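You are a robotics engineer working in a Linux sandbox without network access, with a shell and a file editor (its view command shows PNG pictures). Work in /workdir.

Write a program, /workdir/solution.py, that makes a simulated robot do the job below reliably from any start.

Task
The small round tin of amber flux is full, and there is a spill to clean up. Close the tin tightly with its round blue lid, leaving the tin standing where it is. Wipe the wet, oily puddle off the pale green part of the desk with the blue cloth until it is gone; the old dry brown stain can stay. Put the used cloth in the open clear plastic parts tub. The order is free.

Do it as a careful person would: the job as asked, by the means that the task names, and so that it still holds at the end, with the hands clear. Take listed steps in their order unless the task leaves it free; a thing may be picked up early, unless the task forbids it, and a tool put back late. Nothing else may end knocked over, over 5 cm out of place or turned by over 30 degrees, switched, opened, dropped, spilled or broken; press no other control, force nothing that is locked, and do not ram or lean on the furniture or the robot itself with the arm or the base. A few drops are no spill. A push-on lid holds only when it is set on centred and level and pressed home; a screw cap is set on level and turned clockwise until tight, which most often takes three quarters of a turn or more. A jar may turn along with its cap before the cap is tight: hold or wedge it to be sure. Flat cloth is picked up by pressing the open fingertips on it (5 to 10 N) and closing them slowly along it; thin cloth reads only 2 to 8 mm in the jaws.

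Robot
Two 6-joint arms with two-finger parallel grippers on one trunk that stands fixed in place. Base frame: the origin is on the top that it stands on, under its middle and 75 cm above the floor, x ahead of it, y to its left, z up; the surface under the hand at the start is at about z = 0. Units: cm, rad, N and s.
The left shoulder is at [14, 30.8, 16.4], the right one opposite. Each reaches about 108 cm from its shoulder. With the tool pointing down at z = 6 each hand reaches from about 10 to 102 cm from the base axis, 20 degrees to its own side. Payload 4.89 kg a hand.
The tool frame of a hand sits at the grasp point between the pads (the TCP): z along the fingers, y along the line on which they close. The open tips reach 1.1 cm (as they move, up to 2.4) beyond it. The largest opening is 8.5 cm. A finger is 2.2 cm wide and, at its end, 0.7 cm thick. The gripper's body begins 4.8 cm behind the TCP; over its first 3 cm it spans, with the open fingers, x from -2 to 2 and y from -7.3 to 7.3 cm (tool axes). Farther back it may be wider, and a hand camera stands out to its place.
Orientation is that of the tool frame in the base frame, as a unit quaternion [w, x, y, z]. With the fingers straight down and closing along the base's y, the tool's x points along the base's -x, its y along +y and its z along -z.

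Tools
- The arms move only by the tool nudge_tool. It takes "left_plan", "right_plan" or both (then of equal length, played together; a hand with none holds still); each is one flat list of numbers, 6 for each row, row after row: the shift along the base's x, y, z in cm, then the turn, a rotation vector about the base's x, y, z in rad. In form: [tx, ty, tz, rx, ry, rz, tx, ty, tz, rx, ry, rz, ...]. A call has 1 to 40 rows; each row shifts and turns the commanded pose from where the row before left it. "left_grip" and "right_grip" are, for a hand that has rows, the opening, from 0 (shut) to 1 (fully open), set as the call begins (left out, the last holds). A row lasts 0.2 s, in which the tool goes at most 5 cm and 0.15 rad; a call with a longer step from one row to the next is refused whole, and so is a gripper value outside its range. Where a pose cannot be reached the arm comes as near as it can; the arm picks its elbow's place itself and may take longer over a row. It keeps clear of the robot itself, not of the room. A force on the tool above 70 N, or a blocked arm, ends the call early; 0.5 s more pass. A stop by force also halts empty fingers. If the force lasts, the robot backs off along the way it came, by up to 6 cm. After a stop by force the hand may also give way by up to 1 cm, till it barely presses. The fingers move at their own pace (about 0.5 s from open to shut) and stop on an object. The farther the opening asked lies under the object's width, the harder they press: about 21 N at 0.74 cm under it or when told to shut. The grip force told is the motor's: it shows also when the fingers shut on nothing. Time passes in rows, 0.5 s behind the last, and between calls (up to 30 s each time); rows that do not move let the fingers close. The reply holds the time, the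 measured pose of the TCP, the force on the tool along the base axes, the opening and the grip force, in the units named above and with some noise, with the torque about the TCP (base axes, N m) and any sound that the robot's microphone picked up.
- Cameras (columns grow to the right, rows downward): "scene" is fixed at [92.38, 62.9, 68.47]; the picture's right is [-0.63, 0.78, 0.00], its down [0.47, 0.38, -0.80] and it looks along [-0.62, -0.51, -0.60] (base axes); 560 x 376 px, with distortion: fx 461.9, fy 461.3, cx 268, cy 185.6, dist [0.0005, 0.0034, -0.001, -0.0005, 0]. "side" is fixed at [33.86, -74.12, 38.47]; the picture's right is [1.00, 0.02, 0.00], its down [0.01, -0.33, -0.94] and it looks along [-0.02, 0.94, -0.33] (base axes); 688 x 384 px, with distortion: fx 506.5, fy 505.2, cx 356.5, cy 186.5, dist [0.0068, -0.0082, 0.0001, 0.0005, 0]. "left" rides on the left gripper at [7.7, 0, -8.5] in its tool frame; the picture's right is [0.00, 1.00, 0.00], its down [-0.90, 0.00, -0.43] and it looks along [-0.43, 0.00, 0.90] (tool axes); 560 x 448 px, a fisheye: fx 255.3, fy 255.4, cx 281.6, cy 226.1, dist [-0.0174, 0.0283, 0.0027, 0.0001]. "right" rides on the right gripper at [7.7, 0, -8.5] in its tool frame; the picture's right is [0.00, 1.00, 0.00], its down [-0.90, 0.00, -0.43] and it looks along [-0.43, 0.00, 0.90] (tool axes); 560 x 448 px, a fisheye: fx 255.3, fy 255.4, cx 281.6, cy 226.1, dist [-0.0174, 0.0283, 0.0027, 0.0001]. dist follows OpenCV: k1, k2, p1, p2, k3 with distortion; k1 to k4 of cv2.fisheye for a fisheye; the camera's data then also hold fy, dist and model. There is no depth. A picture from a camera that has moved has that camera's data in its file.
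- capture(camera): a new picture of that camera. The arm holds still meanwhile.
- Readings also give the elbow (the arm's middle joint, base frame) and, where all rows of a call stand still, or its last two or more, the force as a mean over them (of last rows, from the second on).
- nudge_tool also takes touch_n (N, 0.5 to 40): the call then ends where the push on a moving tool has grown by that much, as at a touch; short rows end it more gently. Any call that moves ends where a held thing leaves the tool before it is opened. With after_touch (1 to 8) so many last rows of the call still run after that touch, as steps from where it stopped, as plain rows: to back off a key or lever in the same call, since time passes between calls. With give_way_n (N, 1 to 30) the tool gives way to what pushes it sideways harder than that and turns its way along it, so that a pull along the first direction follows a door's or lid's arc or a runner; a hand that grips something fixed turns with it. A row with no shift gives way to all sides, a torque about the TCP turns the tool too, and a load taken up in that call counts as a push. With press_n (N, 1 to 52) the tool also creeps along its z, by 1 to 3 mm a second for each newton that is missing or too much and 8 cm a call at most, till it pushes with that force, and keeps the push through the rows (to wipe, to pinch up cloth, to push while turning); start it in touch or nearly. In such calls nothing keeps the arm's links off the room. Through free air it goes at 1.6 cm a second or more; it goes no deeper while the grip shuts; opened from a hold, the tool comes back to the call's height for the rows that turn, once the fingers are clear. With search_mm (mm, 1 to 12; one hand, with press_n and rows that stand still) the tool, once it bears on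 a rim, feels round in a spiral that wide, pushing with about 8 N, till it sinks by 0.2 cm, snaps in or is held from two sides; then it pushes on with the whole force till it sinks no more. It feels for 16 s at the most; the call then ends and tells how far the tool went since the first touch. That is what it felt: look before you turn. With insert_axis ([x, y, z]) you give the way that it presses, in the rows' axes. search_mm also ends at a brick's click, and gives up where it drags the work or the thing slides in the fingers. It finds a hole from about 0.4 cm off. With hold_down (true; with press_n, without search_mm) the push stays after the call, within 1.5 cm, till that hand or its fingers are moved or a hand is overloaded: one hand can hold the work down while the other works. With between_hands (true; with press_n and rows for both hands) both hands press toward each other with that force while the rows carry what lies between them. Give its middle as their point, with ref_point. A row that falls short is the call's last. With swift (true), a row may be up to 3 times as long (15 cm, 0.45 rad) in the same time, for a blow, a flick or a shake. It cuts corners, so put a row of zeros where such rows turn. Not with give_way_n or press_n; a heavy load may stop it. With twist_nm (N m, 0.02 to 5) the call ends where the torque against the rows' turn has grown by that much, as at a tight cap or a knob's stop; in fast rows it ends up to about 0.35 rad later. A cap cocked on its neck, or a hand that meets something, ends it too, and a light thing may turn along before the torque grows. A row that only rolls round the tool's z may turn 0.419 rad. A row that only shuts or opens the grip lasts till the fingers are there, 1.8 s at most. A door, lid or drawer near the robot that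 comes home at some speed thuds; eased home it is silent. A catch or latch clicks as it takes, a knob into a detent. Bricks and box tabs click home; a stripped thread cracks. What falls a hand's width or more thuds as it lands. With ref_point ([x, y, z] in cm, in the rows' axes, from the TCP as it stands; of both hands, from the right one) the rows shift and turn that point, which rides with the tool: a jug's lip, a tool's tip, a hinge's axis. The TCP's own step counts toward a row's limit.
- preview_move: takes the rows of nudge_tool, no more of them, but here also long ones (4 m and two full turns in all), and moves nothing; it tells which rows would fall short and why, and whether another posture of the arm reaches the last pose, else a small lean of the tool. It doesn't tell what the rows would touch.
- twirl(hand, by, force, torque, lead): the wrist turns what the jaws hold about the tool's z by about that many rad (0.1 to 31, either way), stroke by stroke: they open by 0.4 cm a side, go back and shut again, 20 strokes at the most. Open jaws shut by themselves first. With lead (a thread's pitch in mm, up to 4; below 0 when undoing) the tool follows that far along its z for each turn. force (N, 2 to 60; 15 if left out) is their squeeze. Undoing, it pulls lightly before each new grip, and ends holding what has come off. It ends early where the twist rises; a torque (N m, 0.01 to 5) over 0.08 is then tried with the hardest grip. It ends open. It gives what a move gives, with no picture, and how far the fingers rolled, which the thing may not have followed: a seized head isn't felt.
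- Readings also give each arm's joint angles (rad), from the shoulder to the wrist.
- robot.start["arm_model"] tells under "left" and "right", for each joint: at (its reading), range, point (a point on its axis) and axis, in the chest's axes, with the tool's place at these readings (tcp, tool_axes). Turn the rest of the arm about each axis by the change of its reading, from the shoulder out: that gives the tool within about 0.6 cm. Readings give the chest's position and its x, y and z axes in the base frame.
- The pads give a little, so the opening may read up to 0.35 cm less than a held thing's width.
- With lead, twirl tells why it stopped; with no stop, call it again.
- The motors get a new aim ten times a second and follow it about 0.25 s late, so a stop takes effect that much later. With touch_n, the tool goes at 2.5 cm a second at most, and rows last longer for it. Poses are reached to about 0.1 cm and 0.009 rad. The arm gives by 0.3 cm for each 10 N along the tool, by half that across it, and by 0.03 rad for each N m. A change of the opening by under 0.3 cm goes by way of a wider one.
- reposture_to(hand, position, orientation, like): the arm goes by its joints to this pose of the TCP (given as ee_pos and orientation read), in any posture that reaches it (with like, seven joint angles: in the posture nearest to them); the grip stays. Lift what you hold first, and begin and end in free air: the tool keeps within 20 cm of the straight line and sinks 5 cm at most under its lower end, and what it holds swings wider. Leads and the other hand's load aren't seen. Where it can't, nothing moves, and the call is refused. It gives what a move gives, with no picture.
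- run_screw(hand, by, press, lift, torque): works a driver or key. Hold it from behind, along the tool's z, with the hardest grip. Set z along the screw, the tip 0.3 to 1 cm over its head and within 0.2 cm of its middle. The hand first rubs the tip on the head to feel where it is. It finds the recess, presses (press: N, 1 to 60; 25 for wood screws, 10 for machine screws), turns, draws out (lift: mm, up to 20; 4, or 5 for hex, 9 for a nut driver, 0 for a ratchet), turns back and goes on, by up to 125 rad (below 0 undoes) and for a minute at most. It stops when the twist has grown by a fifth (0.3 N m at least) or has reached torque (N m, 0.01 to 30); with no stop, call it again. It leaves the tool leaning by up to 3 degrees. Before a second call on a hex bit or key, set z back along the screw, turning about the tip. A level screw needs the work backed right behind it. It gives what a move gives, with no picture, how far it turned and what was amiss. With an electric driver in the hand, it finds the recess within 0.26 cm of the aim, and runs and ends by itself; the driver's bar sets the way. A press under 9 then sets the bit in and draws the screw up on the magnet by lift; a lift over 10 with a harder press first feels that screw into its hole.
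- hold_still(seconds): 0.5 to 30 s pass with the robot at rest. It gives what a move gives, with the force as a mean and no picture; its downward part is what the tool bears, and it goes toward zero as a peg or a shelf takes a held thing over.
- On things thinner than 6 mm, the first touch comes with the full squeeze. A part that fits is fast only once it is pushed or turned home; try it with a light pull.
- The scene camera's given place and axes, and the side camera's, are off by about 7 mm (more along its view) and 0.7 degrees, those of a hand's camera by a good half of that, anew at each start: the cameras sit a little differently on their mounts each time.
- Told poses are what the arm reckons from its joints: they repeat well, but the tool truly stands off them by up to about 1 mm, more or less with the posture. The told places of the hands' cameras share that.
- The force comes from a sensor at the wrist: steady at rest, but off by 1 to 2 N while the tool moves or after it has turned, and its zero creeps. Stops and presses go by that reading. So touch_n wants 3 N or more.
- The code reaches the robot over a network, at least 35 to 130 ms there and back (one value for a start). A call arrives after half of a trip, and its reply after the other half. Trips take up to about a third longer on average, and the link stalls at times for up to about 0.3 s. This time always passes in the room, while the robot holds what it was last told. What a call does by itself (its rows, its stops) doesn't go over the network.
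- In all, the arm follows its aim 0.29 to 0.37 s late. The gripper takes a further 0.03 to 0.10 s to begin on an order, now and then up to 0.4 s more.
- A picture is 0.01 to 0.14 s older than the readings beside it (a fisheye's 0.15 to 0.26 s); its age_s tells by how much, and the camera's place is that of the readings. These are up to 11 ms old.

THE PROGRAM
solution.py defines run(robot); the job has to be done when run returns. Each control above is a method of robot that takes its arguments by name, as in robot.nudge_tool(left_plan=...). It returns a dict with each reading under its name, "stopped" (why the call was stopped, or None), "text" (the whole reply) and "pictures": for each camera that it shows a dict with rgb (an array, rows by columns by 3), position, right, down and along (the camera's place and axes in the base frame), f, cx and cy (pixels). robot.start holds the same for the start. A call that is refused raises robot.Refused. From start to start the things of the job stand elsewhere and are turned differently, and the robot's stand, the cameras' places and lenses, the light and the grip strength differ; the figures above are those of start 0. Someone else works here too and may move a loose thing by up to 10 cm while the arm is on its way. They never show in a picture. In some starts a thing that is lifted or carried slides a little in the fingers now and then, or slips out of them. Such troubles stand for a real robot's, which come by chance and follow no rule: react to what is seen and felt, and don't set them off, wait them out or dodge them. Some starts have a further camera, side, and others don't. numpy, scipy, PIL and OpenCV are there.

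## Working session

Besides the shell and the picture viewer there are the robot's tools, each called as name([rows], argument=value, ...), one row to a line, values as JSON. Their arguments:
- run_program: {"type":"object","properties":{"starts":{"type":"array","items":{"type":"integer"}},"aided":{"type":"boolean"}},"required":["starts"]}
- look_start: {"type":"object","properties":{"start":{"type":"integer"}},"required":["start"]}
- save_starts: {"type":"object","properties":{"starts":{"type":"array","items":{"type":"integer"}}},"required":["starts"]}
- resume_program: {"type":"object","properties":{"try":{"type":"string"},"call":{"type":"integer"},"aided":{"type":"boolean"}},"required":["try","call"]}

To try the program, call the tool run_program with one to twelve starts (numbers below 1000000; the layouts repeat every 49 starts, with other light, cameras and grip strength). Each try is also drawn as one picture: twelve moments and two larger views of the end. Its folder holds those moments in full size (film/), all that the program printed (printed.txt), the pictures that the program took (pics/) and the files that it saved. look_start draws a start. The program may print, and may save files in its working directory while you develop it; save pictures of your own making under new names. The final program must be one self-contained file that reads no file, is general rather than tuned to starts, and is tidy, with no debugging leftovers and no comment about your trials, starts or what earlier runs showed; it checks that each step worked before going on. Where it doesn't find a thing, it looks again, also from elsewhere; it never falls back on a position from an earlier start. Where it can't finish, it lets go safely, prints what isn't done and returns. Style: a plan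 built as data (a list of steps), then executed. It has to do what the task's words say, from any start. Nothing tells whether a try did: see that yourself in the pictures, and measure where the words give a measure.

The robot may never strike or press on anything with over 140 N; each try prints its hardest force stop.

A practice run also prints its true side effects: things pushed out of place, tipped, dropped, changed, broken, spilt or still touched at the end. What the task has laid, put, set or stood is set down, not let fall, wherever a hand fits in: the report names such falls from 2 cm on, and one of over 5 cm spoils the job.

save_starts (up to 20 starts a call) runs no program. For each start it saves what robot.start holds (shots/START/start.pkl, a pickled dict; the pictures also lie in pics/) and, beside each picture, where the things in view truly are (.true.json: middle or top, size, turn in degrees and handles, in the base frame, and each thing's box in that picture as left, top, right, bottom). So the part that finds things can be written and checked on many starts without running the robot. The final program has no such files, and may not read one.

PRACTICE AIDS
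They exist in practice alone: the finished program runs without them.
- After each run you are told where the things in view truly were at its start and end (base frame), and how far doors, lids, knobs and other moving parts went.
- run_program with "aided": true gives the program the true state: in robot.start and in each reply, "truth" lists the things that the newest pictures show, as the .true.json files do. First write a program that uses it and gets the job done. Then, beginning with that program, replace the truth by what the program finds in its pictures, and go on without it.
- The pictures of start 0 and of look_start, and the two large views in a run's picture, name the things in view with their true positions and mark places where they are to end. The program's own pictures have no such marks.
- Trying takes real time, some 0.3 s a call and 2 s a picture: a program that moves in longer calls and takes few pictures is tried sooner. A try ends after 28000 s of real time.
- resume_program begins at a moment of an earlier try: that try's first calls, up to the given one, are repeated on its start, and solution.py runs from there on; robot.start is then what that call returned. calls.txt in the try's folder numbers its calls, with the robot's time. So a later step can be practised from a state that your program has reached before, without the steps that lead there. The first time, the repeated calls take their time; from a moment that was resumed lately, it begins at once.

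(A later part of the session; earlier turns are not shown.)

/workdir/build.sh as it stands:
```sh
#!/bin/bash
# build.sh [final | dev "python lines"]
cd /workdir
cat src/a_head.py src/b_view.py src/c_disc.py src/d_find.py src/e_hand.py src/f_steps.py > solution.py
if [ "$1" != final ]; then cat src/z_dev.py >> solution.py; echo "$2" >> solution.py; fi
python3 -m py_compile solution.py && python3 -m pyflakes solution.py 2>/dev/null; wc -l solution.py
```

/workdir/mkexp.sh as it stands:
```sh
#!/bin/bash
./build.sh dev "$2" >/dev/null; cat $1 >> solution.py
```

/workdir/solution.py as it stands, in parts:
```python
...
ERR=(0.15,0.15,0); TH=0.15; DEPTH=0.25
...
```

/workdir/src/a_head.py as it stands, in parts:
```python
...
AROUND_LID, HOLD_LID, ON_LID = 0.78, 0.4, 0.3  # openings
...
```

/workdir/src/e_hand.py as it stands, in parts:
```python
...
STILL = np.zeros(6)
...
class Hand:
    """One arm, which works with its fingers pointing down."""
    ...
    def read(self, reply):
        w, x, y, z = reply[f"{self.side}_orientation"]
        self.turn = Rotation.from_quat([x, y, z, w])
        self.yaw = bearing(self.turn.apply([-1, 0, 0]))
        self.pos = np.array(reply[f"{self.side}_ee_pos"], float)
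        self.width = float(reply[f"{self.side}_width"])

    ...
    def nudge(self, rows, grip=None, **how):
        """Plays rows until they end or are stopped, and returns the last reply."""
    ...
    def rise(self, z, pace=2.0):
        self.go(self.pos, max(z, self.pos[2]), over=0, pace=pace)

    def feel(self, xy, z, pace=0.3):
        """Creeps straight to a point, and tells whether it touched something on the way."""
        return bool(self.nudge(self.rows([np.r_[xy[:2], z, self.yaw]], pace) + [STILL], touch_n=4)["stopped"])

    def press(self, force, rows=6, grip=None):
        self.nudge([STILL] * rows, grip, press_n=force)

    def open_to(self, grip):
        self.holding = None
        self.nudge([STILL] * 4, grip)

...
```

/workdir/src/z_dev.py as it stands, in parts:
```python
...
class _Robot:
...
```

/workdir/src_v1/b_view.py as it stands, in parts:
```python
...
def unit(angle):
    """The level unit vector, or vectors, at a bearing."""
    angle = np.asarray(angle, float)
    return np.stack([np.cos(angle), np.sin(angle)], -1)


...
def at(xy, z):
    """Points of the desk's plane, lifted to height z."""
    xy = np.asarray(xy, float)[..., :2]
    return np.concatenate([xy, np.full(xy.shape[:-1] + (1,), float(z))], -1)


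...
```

```bash
cd /workdir; cat src/z_dev.py; cat /tmp/exp4.py; cut -c1-260 runs/017_start21/log.txt | tail -40
```

```text
# ================================================================ development only
import time as _time
_log = open('log.txt', 'w')
def log(*a): print(*a, file=_log, flush=True)
np.set_printoptions(precision=2, suppress=True, linewidth=200)
_T = {}
def _truth(rep):
    for t in rep.get('truth') or []:
        if 'centre' not in t: continue
        n = t['name']
        if n in ('flux tin', 'flux tin lid', 'microfibre cloth', 'clear parts tub', 'cordless soldering iron'):
            new = (t['centre'], t.get('tilt'), t.get('own_corners'), t.get('top_z'))
            if _T.get(n) != new: log('      TRUE', n, *[v for v in new if v is not None])
            _T[n] = new
class _Robot:
    def __init__(s, r): s.r = r; s.start = r.start; s.Refused = r.Refused; s.n = 0; s.p = 0; _truth(r.start)
    def nudge_tool(s, **k):
        rep = s.r.nudge_tool(**k); s.n += 1
        h = 'left' if 'left_plan' in k else 'right'
        ex = [l for l in rep['text'].split('\n') if not l.startswith(('left_', 'right_', 'chest', 'clock', 'left joints', 'right joints', 'stopped'))]
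        log(s.n, rep['clock'], h[0], len(k[h + '_plan']) // 6, {a: b for a, b in k.items() if 'plan' not in a} or '', rep[h + '_ee_pos'], 'F', rep[h + '_wrist_force'], 'w', rep[h + '_width'], rep[h + '_grasp_force'], (rep['stopped'] or '')[:70], ex or '')
        _truth(rep); return rep
    def capture(s, **k):
        rep = s.r.capture(**k); s.n += 1; s.p += 1; log(s.n, 'capture', k['camera'], 'pic', s.p); _truth(rep); return rep
    def preview_move(s, **k):
        rep = s.r.preview_move(**k); s.n += 1
        if 'short' in rep['text']: log(s.n, 'preview', rep['text'][:130])
        return rep
def _wrap(name, show):
    f = globals()[name]
    def g(*a, **k):
        r = f(*a, **k); log('   ', name, show(r, *a)); return r
    globals()[name] = g
_wrap('calibrate', lambda r, s: (r[0][:3], r[1].round(2).tolist(), round(r[2], 3)))
_wrap('label_in_hand', lambda r, *a: r.round(3).tolist())
_wrap('approaches', lambda r, *a: [(round(math.degrees(y)), b) for y, b in r[:5]])
_wrap('tub_in', lambda r, *a: r)
_wrap('cloth_in', lambda r, *a: r and (r.centre, round(r.yaw, 2), len(r.points) // 16))
_wrap('puddles_in', lambda r, *a: [(p.centre, len(p.points) / 25) for p in r])
_wrap('meeting', lambda r, *a: r)
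_wrap('label_near', lambda r, *a: r)
def _logged(s):
    def g(bench):
        log('==', s.__name__)
        if s.__name__ == 'set_lid': log('    GOAL', bench.tin.place - downward(bench.tin.yaw).apply(bench.label), 'tin', bench.tin.place, 'yaw', round(bench.tin.yaw, 2), bench.tin.run_up)
        try: return s(bench)
        except Exception as e:
            log('!!', type(e).__name__, e)
            if not isinstance(e, Setback):
                import traceback; log(traceback.format_exc())
            raise
    g.__name__ = s.__name__
    return g
_attempt = attempt
def attempt(bench, steps): return _attempt(bench, [_logged(s) for s in steps])
_run = run
def run(robot):
    if globals().get('_ONLY'): PLAN[:] = [PLAN[i] for i in _ONLY]
    _run(_Robot(robot))
def run(robot):
    r = _Robot(robot); r.start = dict(robot.start)
    h = Hand.__new__(Hand); h.robot, h.side, h.holding, h.base, h.mount, h.heard_snap = r, 'left', None, np.array([6, 42.]), np.zeros(6), False; h.read(robot.start)
    goal = np.array([35.14, 22.93, 3.83]) + ERR
    u = at(unit(0.0), 0); axis = np.cross(u, (0, 0, 1)); up = np.array([0, 0, 1.])
    h.feel(goal - 0.9 * u, goal[2] + 0.35, 0.4)
    lid = -2.1 * up   # lower face's middle from the TCP
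    def turn_about(p, a): return p - Rotation.from_rotvec(a * axis).apply(p)
    def move(shift, a, n, **k): return h.nudge([np.r_[shift, a * axis] / n] * n + [STILL], **k)
    err = goal - 0.9 * u + 0.35 * up - h.pos
    move(turn_about(lid, TH) - (0.35 + DEPTH - 2.45 * TH) * up + 0.5 * err, TH, 4)
    move(1.1 * u, 0, 8)
    heel = Rotation.from_rotvec(TH * axis).apply(lid - 2.45 * u)
    move(turn_about(heel, -TH) + 0.15 * u, -TH, 8)
    h.press(7, rows=8)
    h.open_to(AROUND_LID); h.rise(5.6, pace=0.8); h.open_to(ON_LID)
    h.feel(h.pos, 3.7, 0.2); h.press(28, rows=12); h.rise(7.5)
      TRUE flux tin [35.2, 22.9, 0.9] 0
      TRUE microfibre cloth [45.7, 40.2, 0.3] [[56.8, 30.2, 0.3], [56.0, 50.6, 0.3], [35.4, 49.8, 0.3], [36.2, 29.4, 0.4]] 0.4
      TRUE flux tin lid [35.2, 22.8, 5.7] 1
1 63.5 l 11 {'touch_n': 4} [34.38, 23.04, 4.23] F [-0.1, -0.3, -0.7] w 5.12 31.0  
      TRUE flux tin lid [34.4, 23.0, 2.5] 0
2 65.2 l 5  [34.03, 23.08, 4.02] F [0.1, 0.2, -0.4] w 5.12 31.0  
      TRUE flux tin lid [34.4, 23.1, 2.3] 9
3 67.7 l 9  [35.14, 23.05, 3.96] F [-0.6, -0.1, -0.5] w 5.12 30.3  
      TRUE flux tin [35.6, 23.0, 0.9] 0
      TRUE flux tin lid [35.5, 23.0, 2.3] 9
4 70.1 l 9  [35.7, 23.04, 3.74] F [-0.6, 0.8, 2.2] w 5.12 30.9  
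      TRUE flux tin [35.8, 23.0, 0.9] 0
      TRUE flux tin lid [35.7, 23.0, 2.0] 1
5 72.4 l 8 {'press_n': 7} [35.7, 23.04, 3.69] F [0.2, -0.3, 5.4] w 5.12 30.7  
      TRUE flux tin [35.8, 23.1, 0.8] 0
      TRUE flux tin lid [35.7, 23.0, 2.0] 2
6 74.5 l 4 {'left_grip': 0.78} [35.69, 23.04, 3.71] F [-0.4, 0.3, 0.2] w 6.69 0.0  
      TRUE flux tin [35.8, 23.1, 0.9] 0
7 76.9 l 9  [35.63, 23.06, 5.32] F [-0.1, 0.3, -0.9] w 6.72 0.0  
8 78.6 l 4 {'left_grip': 0.3} [35.63, 23.06, 5.32] F [-0.3, -0.8, -0.1] w 2.59 0.1  
9 80.8 l 11 {'touch_n': 4} [35.67, 23.06, 4.71] F [0.0, 0.3, 2.0] w 2.62 0.6 stopped in row 7 (left hand): the force on the tool changed by as much 
      TRUE flux tin lid [35.8, 23.0, 2.0] 2
10 84.0 l 12 {'press_n': 28} [35.78, 23.05, 4.14] F [-3.4, 0.8, 26.2] w 2.59 3.8  ['heard: snap']
      TRUE flux tin [35.9, 23.0, 0.8] 0
      TRUE flux tin lid [35.9, 23.0, 1.5] 0
11 85.6 l 8  [35.67, 23.06, 5.48] F [0.6, 0.7, -0.8] w 2.5 0.0 stopped in row 6 (left hand): the held thing left the tool; the comman 
      TRUE flux tin [35.8, 23.1, 0.9] 0
      TRUE flux tin lid [35.8, 23.1, 1.6] 0
12 87.9 l 8  [35.73, 23.06, 7.56] F [0.5, 0.1, -0.3] w 2.5 0.1  
```

```bash
cd /workdir; grep -l search_mm runs/*/calls.txt runs/*/log.txt 2>/dev/null | head; grep -h search_mm runs/*/log.txt runs/*/printed.txt 2>/dev/null | cut -c1-400 | head -10; ls runs | head -40; nproc
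```

```text
runs/007_start18/log.txt
runs/008_start24/log.txt
nudge left 8 None {'press_n': 15, 'search_mm': 4} -> 33.3 [35.04, 17.65, 3.65] F [0.9, 2.3, 8.7] T [-0.04, 0.2, -0.01] w 5.12 40.8 None []
nudge left 8 None {'press_n': 15, 'search_mm': 4} -> 32.8 [37.81, 15.12, 3.77] F [-0.4, -1.1, 7.9] T [-0.09, 0.11, -0.06] w 5.12 26.9 None []
003_start18
004_start4
005_start22
005_start26
005_start29
005_start3
005_start5
005_start7
006_start16
006_start18
006_start24
006_start28
007_start18
008_start24
009_start18
010_start18
011_start0
011_start12
011_start2
011_start21
011_start26
011_start4
012_start21
013_start26
014_start12
014_start21
014_start29
014_start3
014_start4
014_start5
015_start4
016_start21
016_start29
016_start3
016_start4
017_start21
2
```

```bash
cd /workdir; for d in runs/01[1-6]_*; do echo "## $d"; grep -A14 "== set_lid" $d/log.txt | grep -E "GOAL|press_n|TRUE flux|touch_n" | cut -c1-150 | head -24; done | head -150
```

```text
## runs/011_start0
      TRUE flux tin lid [31.1, 12.6, 5.8] 1
52 78.4 l 11 {'touch_n': 4} [31.11, 12.58, 4.21] F [-0.3, 0.5, -0.2] w 5.12 20.8  
      TRUE flux tin lid [31.1, 12.6, 2.4] 1
53 81.6 l 12 {'touch_n': 4} [31.09, 9.59, 4.16] F [0.3, 0.4, 0.1] w 5.12 20.8  
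      TRUE flux tin lid [31.0, 9.6, 2.4] 1
      TRUE flux tin lid [31.1, 9.7, 2.5] 1
55 86.2 l 13 {'touch_n': 4} [31.16, 9.66, 3.82] F [-0.1, -0.1, 1.4] w 5.12 20.9 stopped in row 9 (left hand): the force on the tool changed by as much
      TRUE flux tin lid [31.1, 9.7, 2.1] 1
56 89.0 l 10 {'press_n': 16} [31.15, 9.57, 2.58] F [-1.5, 0.7, 8.9] w 5.08 20.0  
      TRUE flux tin [31.1, 9.6, 0.8] 0
      TRUE flux tin lid [31.1, 9.6, 1.6] 0
## runs/011_start12
## runs/011_start2
      TRUE flux tin lid [31.2, 13.3, 5.8] 1
52 80.2 l 11 {'touch_n': 4} [31.08, 13.34, 4.15] F [-0.3, 0.7, 0.9] w 5.11 20.6  
      TRUE flux tin lid [31.1, 13.4, 2.4] 1
53 83.6 l 13 {'touch_n': 4} [32.08, 10.41, 4.1] F [-0.3, -0.1, 0.0] w 5.11 20.2  
      TRUE flux tin lid [32.0, 10.5, 2.4] 1
      TRUE flux tin lid [31.9, 10.4, 2.5] 1
55 88.5 l 13 {'touch_n': 4} [31.89, 10.31, 3.79] F [-0.2, -0.8, 1.2] w 5.11 21.0 stopped in row 10 (left hand): the force on the tool changed by as mu
      TRUE flux tin lid [31.9, 10.4, 2.0] 1
      TRUE flux tin lid [31.9, 10.5, 2.4] 1
57 92.8 l 12 {'touch_n': 4} [31.94, 10.46, 3.85] F [0.0, -0.6, 1.0] w 5.11 21.0 stopped in row 7 (left hand): the force on the tool changed by as much
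      TRUE flux tin lid [31.9, 10.5, 2.1] 1
## runs/011_start21
      TRUE flux tin lid [35.1, 22.9, 5.7] 1
52 68.8 l 11 {'touch_n': 4} [35.19, 22.89, 4.23] F [0.0, 0.8, 0.0] w 5.12 31.0  
      TRUE flux tin lid [35.1, 22.9, 2.5] 1
54 73.2 l 13 {'touch_n': 4} [35.22, 22.87, 3.72] F [0.4, 0.2, 0.9] w 5.12 30.9 stopped in row 9 (left hand): the force on the tool changed by as much 
      TRUE flux tin lid [35.2, 22.8, 2.0] 1
      TRUE flux tin [35.1, 22.9, 0.9] 0
      TRUE flux tin lid [35.1, 22.9, 2.5] 1
56 77.4 l 12 {'touch_n': 4} [35.11, 22.88, 3.76] F [0.0, -0.2, 0.4] w 5.12 31.5 stopped in row 8 (left hand): the force on the tool changed by as much
      TRUE flux tin lid [35.0, 22.9, 2.1] 1
      TRUE flux tin lid [35.1, 23.0, 2.5] 1
## runs/011_start26
      TRUE flux tin lid [17.0, 5.3, 5.7] 0
52 78.6 l 11 {'touch_n': 4} [17.17, 5.37, 4.18] F [-0.3, 0.5, 0.9] w 5.12 20.9  
      TRUE flux tin lid [17.0, 5.4, 2.4] 1
53 82.0 l 13 {'touch_n': 4} [20.16, 4.62, 4.14] F [0.1, 0.1, -0.6] w 5.12 20.8  
      TRUE flux tin lid [20.0, 4.7, 2.3] 0
      TRUE flux tin lid [20.0, 4.6, 2.4] 1
55 86.3 l 12 {'touch_n': 4} [20.12, 4.57, 3.87] F [0.5, -0.8, 0.3] w 5.12 20.2 stopped in row 7 (left hand): the force on the tool changed by as much 
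      TRUE flux tin lid [19.9, 4.6, 2.0] 0
56 89.1 l 10 {'press_n': 16} [20.16, 4.54, 2.84] F [-0.3, -0.2, 10.2] w 5.08 20.9  
      TRUE flux tin [19.9, 4.6, 0.8] 0
      TRUE flux tin lid [19.9, 4.6, 1.6] 0
## runs/011_start4
## runs/012_start21
## runs/013_start26
## runs/014_start12
    GOAL [18.61 21.    3.82] tin [18.63 21.08  1.65] yaw -0.26 -3.0
      TRUE flux tin lid [15.7, 21.8, 5.8] 1
52 73.6 r 11 {'touch_n': 4} [15.71, 21.86, 4.14] F [-0.2, -0.1, 0.2] w 5.13 39.5  
      TRUE flux tin lid [15.7, 21.9, 2.4] 1
53 76.9 r 13 {'touch_n': 4} [18.54, 21.0, 4.15] F [-0.1, 0.0, -0.2] w 5.13 40.1  
      TRUE flux tin lid [18.5, 21.0, 2.4] 1
54 79.3 r 12 {'touch_n': 4} [18.63, 21.01, 3.77] F [-0.3, 0.2, 0.8] w 5.13 39.5 stopped in row 9 (right hand): the force on the tool changed by as muc
      TRUE flux tin lid [18.6, 21.0, 2.0] 1
55 82.4 r 12 {'press_n': 7} [18.63, 21.01, 3.74] F [-0.1, -0.5, 6.7] w 5.13 39.6  
      TRUE flux tin [18.6, 21.0, 0.8] 0
      TRUE flux tin [18.6, 21.0, 0.9] 0
## runs/014_start21
    GOAL [35.06 22.92  3.85] tin [35.16 22.89  1.7 ] yaw 0.0 0.0
      TRUE flux tin lid [35.2, 22.9, 5.8] 0
52 69.0 l 11 {'touch_n': 4} [35.05, 22.87, 4.24] F [-0.2, -0.1, 0.0] w 5.12 30.8  
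      TRUE flux tin lid [35.1, 22.9, 2.5] 1
53 70.3 l 3 {'touch_n': 4} [35.04, 22.86, 4.13] F [-0.2, 0.2, 0.0] w 5.12 30.6  
      TRUE flux tin lid [35.1, 22.9, 2.4] 1
54 72.4 l 11 {'touch_n': 4} [35.0, 22.94, 3.77] F [0.0, 0.1, 0.1] w 5.12 30.5 stopped in row 8 (left hand): the force on the tool changed by as much 
      TRUE flux tin lid [35.0, 22.9, 2.1] 0
55 75.4 l 12 {'press_n': 7} [35.04, 22.92, 3.72] F [0.1, 0.1, 6.6] w 5.12 30.8  
      TRUE flux tin [35.2, 22.9, 0.8] 0
      TRUE flux tin lid [35.1, 22.9, 2.0] 1
      TRUE flux tin [35.2, 22.9, 0.9] 0
## runs/014_start29
## runs/014_start3
    GOAL [56.14 12.67  3.92] tin [56.07 12.72  1.68] yaw 0.0 -3.0
      TRUE flux tin lid [53.1, 12.7, 5.7] 0
52 68.9 l 11 {'touch_n': 4} [53.11, 12.65, 4.26] F [-0.1, -0.1, -0.2] w 5.12 28.7  
      TRUE flux tin lid [53.1, 12.7, 2.5] 1
53 71.6 l 13 {'touch_n': 4} [55.27, 12.66, 4.79] F [-0.6, 0.4, 10.0] w 2.29 4.4 stopped in row 11 (left hand): the force on the tool changed by as muc
      TRUE flux tin [56.2, 12.7, 0.8] 0
      TRUE flux tin lid [54.6, 12.6, 2.0] 0
      TRUE flux tin [56.1, 12.7, 0.9] 0
      TRUE flux tin lid [54.4, 12.6, 1.8] 18
## runs/014_start4
## runs/014_start5
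    GOAL [35.93 15.12  3.79] tin [35.95 15.08  1.65] yaw 0.0 0.0
      TRUE flux tin lid [35.9, 15.1, 5.7] 1
104 133.2 l 11 {'touch_n': 4} [35.97, 15.07, 4.17] F [-0.2, 0.6, 0.1] w 5.12 21.2  
      TRUE flux tin lid [36.0, 15.1, 2.4] 0
105 134.6 l 3 {'touch_n': 4} [35.89, 15.16, 4.15] F [0.0, -0.2, -0.3] w 5.12 20.9  
      TRUE flux tin lid [35.9, 15.2, 2.4] 0
106 136.7 l 12 {'touch_n': 4} [35.94, 15.16, 3.85] F [0.0, 0.0, 0.7] w 5.12 21.0 stopped in row 8 (left hand): the force on the tool changed by as muc
      TRUE flux tin lid [35.9, 15.2, 2.1] 1
107 139.8 l 12 {'press_n': 7} [35.99, 15.11, 3.77] F [-0.4, -0.2, 6.2] w 5.12 20.0  
      TRUE flux tin [35.9, 15.1, 0.8] 0
      TRUE flux tin lid [36.0, 15.1, 2.0] 1
      TRUE flux tin [35.9, 15.1, 0.9] 0
## runs/015_start4
## runs/016_start21
    GOAL [35.14 22.93  3.09] tin [35.17 22.88  1.69] yaw 0.0 0.0
50 63.5 l 11 {'touch_n': 4} [35.03, 22.94, 4.25] F [0.0, -0.4, -0.6] w 5.12 30.7  
      TRUE flux tin lid [35.1, 22.9, 2.5] 0
51 64.8 l 3 {'touch_n': 4} [35.16, 22.95, 4.14] F [0.2, 0.5, 0.0] w 5.12 30.9  
      TRUE flux tin lid [35.2, 22.9, 2.4] 0
52 67.0 l 12 {'touch_n': 4} [35.2, 22.9, 3.8] F [0.2, -0.4, 0.4] w 5.12 30.9 stopped in row 8 (left hand): the force on the tool changed by as much 
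      TRUE flux tin lid [35.2, 22.9, 2.1] 1
53 70.0 l 12 {'press_n': 7} [35.24, 22.91, 3.76] F [0.7, 0.1, 5.4] w 5.12 30.6  
      TRUE flux tin [35.2, 22.9, 0.9] 1
      TRUE flux tin lid [35.3, 22.9, 2.0] 2
      TRUE flux tin [35.2, 22.9, 0.9] 0
      TRUE flux tin lid [35.3, 22.9, 1.9] 7
    GOAL [35.12 22.95  3.09] tin [35.15 22.95  1.72] yaw 0.0 0.0
141 200.9 l 11 {'touch_n': 4} [35.18, 22.92, 4.23] F [0.4, -0.1, 0.1] w 5.12 30.4  
      TRUE flux tin lid [35.2, 22.9, 2.5] 1
142 202.2 l 3 {'touch_n': 4} [35.1, 23.02, 4.12] F [0.0, 0.2, -0.2] w 5.12 30.9  
      TRUE flux tin lid [35.2, 23.0, 2.4] 1
143 204.3 l 11 {'touch_n': 4} [35.05, 22.9, 3.71] F [0.4, -0.5, 1.2] w 5.12 31.0 stopped in row 8 (left hand): the force on the tool changed by as muc
      TRUE flux tin lid [35.1, 22.9, 2.0] 1
144 207.4 l 12 {'press_n': 7} [35.14, 22.92, 3.68] F [-1.1, -0.6, 6.2] w 5.12 30.9  
      TRUE flux tin [35.2, 23.0, 0.8] 0
      TRUE flux tin lid [35.2, 22.9, 2.0] 1
      TRUE flux tin [35.2, 23.0, 0.9] 0
## runs/016_start29
    GOAL [14.8  26.92  3.04] tin [14.73 27.07  1.64] yaw 1.05 0.0
125 184.2 r 11 {'touch_n': 4} [14.81, 26.9, 4.2] F [0.3, 0.2, 0.2] w 5.12 37.4  ['the left upper arm leant on something, up to 32 N', 'hardest press o
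      TRUE flux tin lid [14.8, 27.0, 2.5] 1
126 185.5 r 3 {'touch_n': 4} [14.81, 26.92, 4.09] F [-0.2, 0.0, -0.6] w 5.12 37.8  ['the left upper arm leant on something, up to 31 N', 'hardest pres
      TRUE flux tin lid [14.8, 27.0, 2.4] 1
127 187.8 r 12 {'touch_n': 4} [14.81, 26.91, 3.76] F [0.2, 0.3, 0.3] w 5.12 38.1 stopped in row 9 (right hand): the force on the tool changed by as mu
      TRUE flux tin lid [14.9, 27.0, 2.1] 1
128 191.0 r 12 {'press_n': 7} [14.78, 26.96, 3.52] F [-0.2, -0.3, 5.5] w 5.12 37.9  ['the left upper arm leant on something, up to 30 N', 'hardest pre
      TRUE flux tin [14.8, 27.0, 0.8] 0
      TRUE flux tin lid [14.8, 27.1, 1.8] 5
      TRUE flux tin [14.8, 27.0, 0.9] 0
## runs/016_start3
    GOAL [55.96 12.68  3.17] tin [56.06 12.72  1.68] yaw 0.0 -3.0
      TRUE flux tin lid [53.0, 12.7, 5.7] 0
110 138.4 l 11 {'touch_n': 4} [52.94, 12.69, 4.22] F [-0.1, 0.2, -0.4] w 5.12 28.9  
      TRUE flux tin lid [53.1, 12.7, 2.4] 1
111 141.8 l 13 {'touch_n': 4} [55.9, 12.71, 4.25] F [-0.3, 0.1, -0.2] w 5.12 29.2  
      TRUE flux tin lid [56.0, 12.7, 2.4] 1
112 144.1 l 12 {'touch_n': 4} [55.98, 12.73, 3.87] F [-0.2, 0.4, 0.6] w 5.12 28.8 stopped in row 8 (left hand): the force on the tool changed by as mu
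      TRUE flux tin lid [56.1, 12.8, 2.1] 0
113 147.2 l 12 {'press_n': 7} [56.04, 12.69, 3.82] F [-1.3, 0.1, 7.5] w 5.12 28.4  
      TRUE flux tin [56.2, 12.7, 0.8] 0
      TRUE flux tin lid [56.1, 12.7, 2.0] 0grep: runs/012_start21/log.txt: No such file or directory
grep: runs/015_start4/log.txt: No such file or directory
```

```bash
cd /workdir; cat > /tmp/exp5.py <<'EOF'
def run(robot):
    r = _Robot(robot); r.start = dict(robot.start)
    h = Hand.__new__(Hand); h.robot, h.side, h.holding, h.base, h.mount, h.heard_snap = r, 'left', None, np.array([6, 42.]), np.zeros(6), False; h.read(robot.start)
    goal = np.array([35.14, 22.93, 3.83]) + ERR
    u = at(unit(0.0), 0); axis = np.cross(u, (0, 0, 1)); up = np.array([0, 0, 1.])
    h.feel(goal - BACK * u, goal[2] + 0.35, 0.4)
    lid = -2.1 * up   # lower face's middle from the TCP
    def turn_about(p, a): return p - Rotation.from_rotvec(a * axis).apply(p)
    def move(shift, a, n, **k): return h.nudge([np.r_[shift, a * axis] / n] * n + [STILL], **k)
    err = goal - BACK * u + 0.35 * up - h.pos
    move(turn_about(lid, TH) - (0.35 + DEPTH - 2.45 * TH) * up + 0.5 * err, TH, 4)
    move((BACK + OVER) * u, 0, 8)
    heel = Rotation.from_rotvec(TH * axis).apply(lid - 2.45 * u)
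    move(turn_about(heel, -TH) + EXTRA * u + (DEPTH - 0.05) * up * LIFT, -TH, 8)
    h.press(7, rows=8)
    h.open_to(AROUND_LID); h.rise(5.6, pace=0.8); h.open_to(ON_LID)
    h.feel(h.pos, 3.7, 0.2); h.press(28, rows=12); h.rise(7.5)
EOF
./mkexp.sh /tmp/exp5.py "ERR=np.array([-0.15,-0.2,0]); TH=0.17; DEPTH=0.27; BACK=0.8; OVER=0.25; EXTRA=0.0; LIFT=0.5"
```

```text
(no output)
```

resume_program(try="016_start21", call=49, aided=true)

```text
start 21: the program ran to its end; ended at 88 s after 12 calls; force stops 0; side effects: none; picture: runs/018_start21/film.png
truly, at the start (base frame, cm): flux tin middle [35.2, 22.9, 0.9], turned 4.0 degrees; microfibre cloth middle [45.7, 40.2, 0.3], its own corners [[56.8, 30.2, 0.3], [56.0, 50.6, 0.3], [35.4, 49.8, 0.3], [36.2, 29.4, 0.4]], 100% lying open; clear parts tub top [41.8, -18.9, 1.6], turned 125.0 degrees; white power bank middle [52.9, 1.5, 1.3], turned 34.0 degrees; black pen middle [45.7, -1.0, 0.8], turned 55.0 degrees; flux tin lid middle [45.0, 10.0, 0.3], turned 90.0 degrees; pink plastic hook middle [41.4, -8.8, 0.7], turned -120.0 degrees; soldering iron button middle [30.4, -6.8, 4.4], slid to -0.0 (shut 0.0, open 0.1); black plastic cap middle [56.7, -8.7, 0.9], turned 45.0 degrees; spare slide switch middle [47.8, -15.2, 2.0], turned 33.0 degrees; cordless soldering iron middle [30.4, -5.0, 3.4], turned 90.0 degrees; precision screwdriver middle [50.8, -14.4, 0.9], turned 61.0 degrees; pink pull tab middle [40.3, -14.8, 1.8], turned -144.0 degrees; clear parts tub middle [41.9, -18.8, 4.1], turned 125.0 degrees; soldering iron stand middle [30.4, -7.8, 2.0], turned 90.0 degrees; patterned trimmer body middle [41.6, -19.1, 2.7], turned -169.0 degrees
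truly, at the end (base frame, cm): flux tin middle [35.4, 22.7, 0.9], turned 3.0 degrees; microfibre cloth middle [45.7, 40.2, 0.3], its own corners [[56.8, 30.2, 0.3], [56.0, 50.6, 0.3], [35.4, 49.8, 0.3], [36.2, 29.4, 0.4]], 100% lying open; clear parts tub top [41.8, -18.9, 1.6], turned 125.0 degrees; flux tin lid middle [35.4, 22.7, 1.6], turned 90.0 degrees; cell charger spring contact middle [28.7, 26.2, 3.0], slid to -0.06 (shut -0.1, open 0.2); cell charger middle [27.0, 24.0, 1.9], turned -90.0 degrees; charger button middle [25.8, 27.0, 2.5], slid to -0.0 (shut 0.0, open 0.1); battery cell middle [20.5, 15.4, 0.9], turned 180.0 degrees; battery cell middle [20.5, 11.2, 0.9], turned 180.0 degrees; spare cell tray middle [20.5, 11.0, 0.5], turned 90.0 degrees; cell charger cord middle [23.4, 38.5, 0.7]; battery cell middle [20.5, 7.0, 0.9], turned 180.0 degrees; black pen middle [45.7, -1.0, 0.8], turned 55.0 degrees; cell charger plug middle [22.5, 47.7, 5.6], turned 0.0 degrees; brass wool pot middle [23.4, -1.8, 1.6], turned 90.0 degrees; white power bank middle [52.9, 1.5, 1.3], turned 34.0 degrees
truly, parts that move: soldering iron button slides from 0 (shut) to 1 (open) mm: -0 at the start, -0 to -0 on the way, -0 at the end; cell charger spring contact slides from -1 (shut) to 2 (open) mm: -0.6 at the start, -0.6 to -0.6 on the way, -0.6 at the end; charger button slides from 0 (shut) to 1 (open) mm: -0 at the start, -0 to -0 on the way, -0 at the end
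```

```bash
cd /workdir; cut -c1-200 $(ls -d runs/* | tail -1)/log.txt | tail -32
```

```text
      TRUE flux tin [35.2, 22.9, 0.9] 0
      TRUE microfibre cloth [45.7, 40.2, 0.3] [[56.8, 30.2, 0.3], [56.0, 50.6, 0.3], [35.4, 49.8, 0.3], [36.2, 29.4, 0.4]] 0.4
      TRUE flux tin lid [35.2, 22.8, 5.7] 1
1 63.5 l 11 {'touch_n': 4} [34.16, 22.76, 4.22] F [-0.2, -0.6, -0.6] w 5.12 30.8  
      TRUE flux tin lid [34.2, 22.7, 2.5] 0
2 65.2 l 5  [33.78, 22.75, 4.05] F [0.0, 0.2, 0.1] w 5.12 30.9  
      TRUE flux tin lid [34.1, 22.7, 2.3] 10
3 67.7 l 9  [34.87, 22.82, 4.01] F [-0.4, 0.2, 0.0] w 5.12 30.4  
      TRUE flux tin [35.3, 22.9, 0.9] 0
      TRUE flux tin lid [35.2, 22.8, 2.3] 10
4 70.1 l 9  [35.21, 22.76, 3.83] F [-0.5, -0.2, -0.4] w 5.12 30.5  
      TRUE flux tin [35.4, 22.9, 0.9] 0
      TRUE flux tin lid [35.3, 22.7, 2.1] 0
5 72.4 l 8 {'press_n': 7} [35.28, 22.75, 3.73] F [-1.7, 0.2, 6.0] w 5.12 30.3  
      TRUE flux tin [35.4, 22.9, 0.8] 0
      TRUE flux tin lid [35.3, 22.7, 2.0] 1
6 74.5 l 4 {'left_grip': 0.78} [35.28, 22.75, 3.75] F [-0.4, 0.1, 0.2] w 6.69 0.0  
      TRUE flux tin [35.4, 22.9, 0.9] 0
      TRUE flux tin lid [35.3, 22.7, 1.9] 8
7 76.9 l 9  [35.3, 22.74, 5.36] F [-0.1, 0.2, -0.8] w 6.72 0.1  
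8 78.6 l 4 {'left_grip': 0.3} [35.3, 22.74, 5.36] F [-0.3, -0.6, -0.4] w 2.62 0.0  
9 80.8 l 11 {'touch_n': 4} [35.28, 22.75, 4.69] F [-0.3, 0.0, 1.5] w 2.62 0.2 stopped in row 7 (left hand): the force on the tool changed by as much 
      TRUE flux tin lid [35.3, 22.7, 2.0] 0
10 84.7 l 12 {'press_n': 28} [35.42, 22.94, 4.45] F [-2.5, 7.1, 29.4] w 2.43 6.3  
      TRUE flux tin [35.5, 22.7, 0.8] 0
      TRUE flux tin lid [35.5, 22.6, 1.8] 4
11 86.2 l 8  [35.21, 22.81, 5.17] F [0.4, -0.7, 0.3] w 2.5 0.0 stopped in row 5 (left hand): the held thing left the tool; the comman ['heard: snap']
      TRUE flux tin [35.4, 22.7, 0.9] 0
      TRUE flux tin lid [35.4, 22.7, 1.6] 0
12 88.5 l 8  [35.42, 22.93, 7.56] F [-0.3, 0.3, 0.6] w 2.5 0.0  
```

```bash
cd /workdir; ./mkexp.sh /tmp/exp5.py "ERR=np.array([-0.15,-0.2,0]); TH=0.17; DEPTH=0.33; BACK=0.8; OVER=0.45; EXTRA=0.2; LIFT=0.0"
```

```text
(no output)
```

resume_program(try="016_start21", call=49, aided=true)

```text
start 21: the program ran to its end; ended at 87 s after 12 calls; force stops 0; side effects: none; picture: runs/019_start21/film.png
truly, at the start (base frame, cm): flux tin middle [35.2, 22.9, 0.9], turned 4.0 degrees; microfibre cloth middle [45.7, 40.2, 0.3], its own corners [[56.8, 30.2, 0.3], [56.0, 50.6, 0.3], [35.4, 49.8, 0.3], [36.2, 29.4, 0.4]], 100% lying open; clear parts tub top [41.8, -18.9, 1.6], turned 125.0 degrees; white power bank middle [52.9, 1.5, 1.3], turned 34.0 degrees; black pen middle [45.7, -1.0, 0.8], turned 55.0 degrees; flux tin lid middle [45.0, 10.0, 0.3], turned 90.0 degrees; pink plastic hook middle [41.4, -8.8, 0.7], turned -120.0 degrees; soldering iron button middle [30.4, -6.8, 4.4], slid to -0.0 (shut 0.0, open 0.1); black plastic cap middle [56.7, -8.7, 0.9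], turned 45.0 degrees; spare slide switch middle [47.8, -15.2, 2.0], turned 33.0 degrees; cordless soldering iron middle [30.4, -5.0, 3.4], turned 90.0 degrees; precision screwdriver middle [50.8, -14.4, 0.9], turned 61.0 degrees; pink pull tab middle [40.3, -14.8, 1.8], turned -144.0 degrees; clear parts tub middle [41.9, -18.8, 4.1], turned 125.0 degrees; soldering iron stand middle [30.4, -7.8, 2.0], turned 90.0 degrees; patterned trimmer body middle [41.6, -19.1, 2.7], turned -169.0 degrees
truly, at the end (base frame, cm): flux tin middle [35.7, 22.8, 0.9], turned 3.0 degrees; microfibre cloth middle [45.7, 40.2, 0.3], its own corners [[56.8, 30.2, 0.3], [56.0, 50.6, 0.3], [35.4, 49.8, 0.3], [36.2, 29.4, 0.4]], 100% lying open; clear parts tub top [41.8, -18.9, 1.6], turned 125.0 degrees; flux tin lid middle [35.7, 22.8, 1.6], turned 90.0 degrees; cell charger spring contact middle [28.7, 26.2, 3.0], slid to -0.06 (shut -0.1, open 0.2); cell charger middle [27.0, 24.0, 1.9], turned -90.0 degrees; charger button middle [25.8, 27.0, 2.5], slid to -0.0 (shut 0.0, open 0.1); battery cell middle [20.5, 15.4, 0.9], turned 180.0 degrees; battery cell middle [20.5, 11.2, 0.9], turned 180.0 degrees; spare cell tray middle [20.5, 11.0, 0.5], turned 90.0 degrees; cell charger cord middle [23.4, 38.5, 0.7]; battery cell middle [20.5, 7.0, 0.9], turned 180.0 degrees; black pen middle [45.7, -1.0, 0.8], turned 55.0 degrees; cell charger plug middle [22.5, 47.7, 5.6], turned 0.0 degrees; white power bank middle [52.9, 1.5, 1.3], turned 34.0 degrees; brass wool pot middle [23.4, -1.8, 1.6], turned 90.0 degrees
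truly, parts that move: soldering iron button slides from 0 (shut) to 1 (open) mm: -0 at the start, -0 to -0 on the way, -0 at the end; cell charger spring contact slides from -1 (shut) to 2 (open) mm: -0.6 at the start, -0.6 to -0.6 on the way, -0.6 at the end; charger button slides from 0 (shut) to 1 (open) mm: -0 at the start, -0 to -0 on the way, -0 at the end
```

```bash
cd /workdir; cut -c1-200 $(ls -d runs/* | tail -1)/log.txt | tail -28
```

```text
      TRUE flux tin [35.2, 22.9, 0.9] 0
      TRUE microfibre cloth [45.7, 40.2, 0.3] [[56.8, 30.2, 0.3], [56.0, 50.6, 0.3], [35.4, 49.8, 0.3], [36.2, 29.4, 0.4]] 0.4
      TRUE flux tin lid [35.2, 22.8, 5.7] 1
1 63.5 l 11 {'touch_n': 4} [34.16, 22.76, 4.22] F [-0.2, -0.6, -0.6] w 5.12 30.8  
      TRUE flux tin lid [34.2, 22.7, 2.5] 0
2 65.2 l 5  [33.77, 22.75, 3.96] F [0.1, 0.1, 0.1] w 5.12 30.9  
      TRUE flux tin lid [34.1, 22.7, 2.3] 10
3 67.7 l 9  [35.15, 22.79, 3.91] F [-0.3, 0.1, -0.4] w 5.12 30.4  
      TRUE flux tin [35.6, 22.8, 0.9] 0
      TRUE flux tin lid [35.5, 22.8, 2.2] 10
4 70.1 l 9  [35.68, 22.76, 3.74] F [-0.8, 0.2, 5.6] w 5.12 30.5  
      TRUE flux tin [35.8, 22.8, 0.9] 0
      TRUE flux tin lid [35.8, 22.7, 2.0] 1
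5 72.4 l 8 {'press_n': 7} [35.7, 22.79, 3.6] F [0.8, -0.1, 3.2] w 5.12 30.8  
      TRUE flux tin lid [35.8, 22.8, 1.9] 3
6 74.0 l 4 {'left_grip': 0.78} [35.7, 22.8, 3.51] F [0.1, 0.1, 0.0] w 6.69 0.0  
      TRUE flux tin lid [35.7, 22.8, 1.9] 4
7 76.5 l 9  [35.69, 22.79, 5.56] F [0.1, 0.1, -0.1] w 6.72 0.0  
8 78.2 l 4 {'left_grip': 0.3} [35.69, 22.79, 5.55] F [0.3, -0.1, 0.0] w 2.62 0.0  
9 80.5 l 12 {'touch_n': 4} [35.66, 22.79, 4.58] F [-0.6, 0.5, 1.0] w 2.62 0.0 stopped in row 9 (left hand): the force on the tool changed by as much 
10 83.6 l 12 {'press_n': 28} [35.83, 22.73, 4.09] F [-1.2, 0.1, 27.4] w 2.69 4.1  ['heard: snap']
      TRUE flux tin [35.8, 22.8, 0.8] 0
      TRUE flux tin lid [35.8, 22.8, 1.5] 0
11 85.2 l 8  [35.72, 22.74, 5.53] F [-0.4, -0.5, -0.3] w 2.85 0.1 stopped in row 6 (left hand): the held thing left the tool; the comman 
      TRUE flux tin [35.7, 22.8, 0.9] 0
      TRUE flux tin lid [35.7, 22.8, 1.6] 0
12 87.2 l 7  [35.8, 22.74, 7.46] F [0.7, 0.1, 0.3] w 2.56 0.1  
```

```bash
cd /workdir; cp -r src src_v2; grep -h "label_in_hand" runs/01[4-6]*/log.txt | paste - - | head -30; grep -h "!!" runs/01[4-6]*/log.txt | sort | uniq -c; cut -c1-220 runs/016_start4/log.txt | sed -n '/== carry_lid/,/== settle_lid/p' | head -60
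```

```text
    label_in_hand ([-0.065, 0.08, 1.43], np.float64(2.207))	    label_in_hand ([0.001, 0.088, 1.429], np.float64(2.196))
    label_in_hand ([-0.1, -0.035, 1.406], np.float64(2.213))	    label_in_hand ([-0.086, -0.014, 1.406], np.float64(2.218))
    label_in_hand None	    label_in_hand None
    label_in_hand None	    label_in_hand None
    label_in_hand None	    label_in_hand None
    label_in_hand ([-0.004, 0.05, 1.416], np.float64(2.194))	    label_in_hand ([-0.016, 0.019, 1.37], np.float64(2.195))
    label_in_hand ([0.016, 0.02, 1.367], np.float64(2.186))	    label_in_hand ([-0.019, 0.033, 1.383], np.float64(2.195))
    label_in_hand ([-0.013, 0.034, 1.401], np.float64(2.199))	    label_in_hand ([0.078, 0.025, 1.496], np.float64(2.201))
    label_in_hand ([0.07, 0.058, 1.496], np.float64(2.203))	    label_in_hand ([-0.053, -0.025, 1.432], np.float64(2.19))
    label_in_hand ([-0.009, -0.009, 1.4], np.float64(2.183))	    label_in_hand ([0.021, -0.027, 1.399], np.float64(2.182))
    label_in_hand [-0.065, -0.04, 1.404]	    label_in_hand [-0.032, -0.042, 1.403]
    label_in_hand [-0.049, -0.013, 1.372]	    label_in_hand [-0.035, 0.006, 1.372]
    label_in_hand [-0.048, 0.053, 1.418]	    label_in_hand [-0.027, 0.072, 1.401]
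    label_in_hand [-0.102, 0.131, 1.401]	    label_in_hand [0.089, 0.037, 1.43]
    label_in_hand [-0.057, 0.055, 1.496]	    label_in_hand [-0.1, 0.043, 1.496]
    label_in_hand [-0.074, 0.009, 1.425]	    label_in_hand [-0.116, -0.088, 1.425]
    label_in_hand [-0.027, 0.023, 1.398]	    label_in_hand [0.017, -0.103, 1.397]
     37 !! FAILED
      8 !! Setback the fingers met something beside the lid
      1 !! Setback the left hand did not arrive: stopped in row 5 (left hand): the arm was blocked (upper arm on something outside); the commanded pose is now the measured one
      1 !! Setback the left hand did not arrive: stopped in row 7 (left hand): the arm was blocked; the commanded pose is now the measured one
      1 !! Setback the lid did not go home
      2 !! Setback the lid has slid in the fingers
      3 !! Setback the lid slipped out of the fingers
== carry_lid
50 81.6 r 21  [20.06, 27.23, 7.46] F [1.1, -0.7, -1.7] w 5.12 38.6  
      TRUE flux tin lid [20.1, 27.2, 5.7] 1
51 capture right pic 15
    label_in_hand [-0.116, -0.088, 1.425]
!! Setback the lid has slid in the fingers
== put_back
52 86.4 r 19  [50.05, 15.05, 7.55] F [0.7, -0.3, 0.2] w 5.08 38.5  
      TRUE flux tin lid [50.0, 15.0, 5.8] 0
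53 90.1 r 16 {'touch_n': 4} [50.07, 15.09, 2.1] F [0.0, -0.5, 1.3] w 5.08 39.4 stopped in row 16 (right hand): the force on the tool changed by as mu 
      TRUE flux tin lid [50.0, 15.1, 0.3] 0
54 91.9 r 4 {'right_grip': 0.78} [50.07, 15.1, 2.1] F [-0.1, 0.2, -0.4] w 6.68 0.1  
55 94.5 r 9  [50.04, 15.08, 7.52] F [0.3, 0.4, 0.0] w 6.68 0.2  
56 96.1 r 4 {'right_grip': 0.78} [50.04, 15.08, 7.52] F [0.8, 0.1, -0.1] w 6.68 0.0  
== find_lid
58 99.3 r 10  [50.04, 15.07, 20.01] F [0.1, 0.2, -0.5] w 6.68 0.0  
59 capture right pic 16
    label_near [50.22 15.22  0.7 ]
== settle_lid
== carry_lid
113 173.5 r 21  [19.96, 27.37, 7.47] F [1.5, -0.5, -0.4] w 5.04 38.2  
      TRUE flux tin lid [20.1, 27.5, 5.3] 3
114 capture right pic 33
    label_in_hand [0.017, -0.103, 1.397]
!! Setback the lid has slid in the fingers
== put_back
115 175.9 r 20  [30.42, 23.06, 7.57] F [0.6, -0.9, -0.3] w 3.4 0.0 stopped in row 9 (right hand): the held thing left the tool; the comma 
      TRUE flux tin lid [27.8, 25.6, 1.9] 38
!! Setback the lid slipped out of the fingers
== find_lid
117 180.2 r 15  [49.82, 15.25, 19.98] F [0.6, -1.0, -0.4] w 3.4 0.1  
118 capture right pic 34
    label_near None
120 183.8 r 13  [50.09, 15.21, 20.01] F [-0.3, 0.2, 1.1] w 3.4 0.0  
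121 capture right pic 35
    label_near None
123 187.4 r 13  [26.04, 16.23, 20.01] F [0.2, 0.1, 0.0] w 3.4 0.0  
124 capture right pic 36
    label_near [28.21 26.36  0.7 ]
== settle_lid
```

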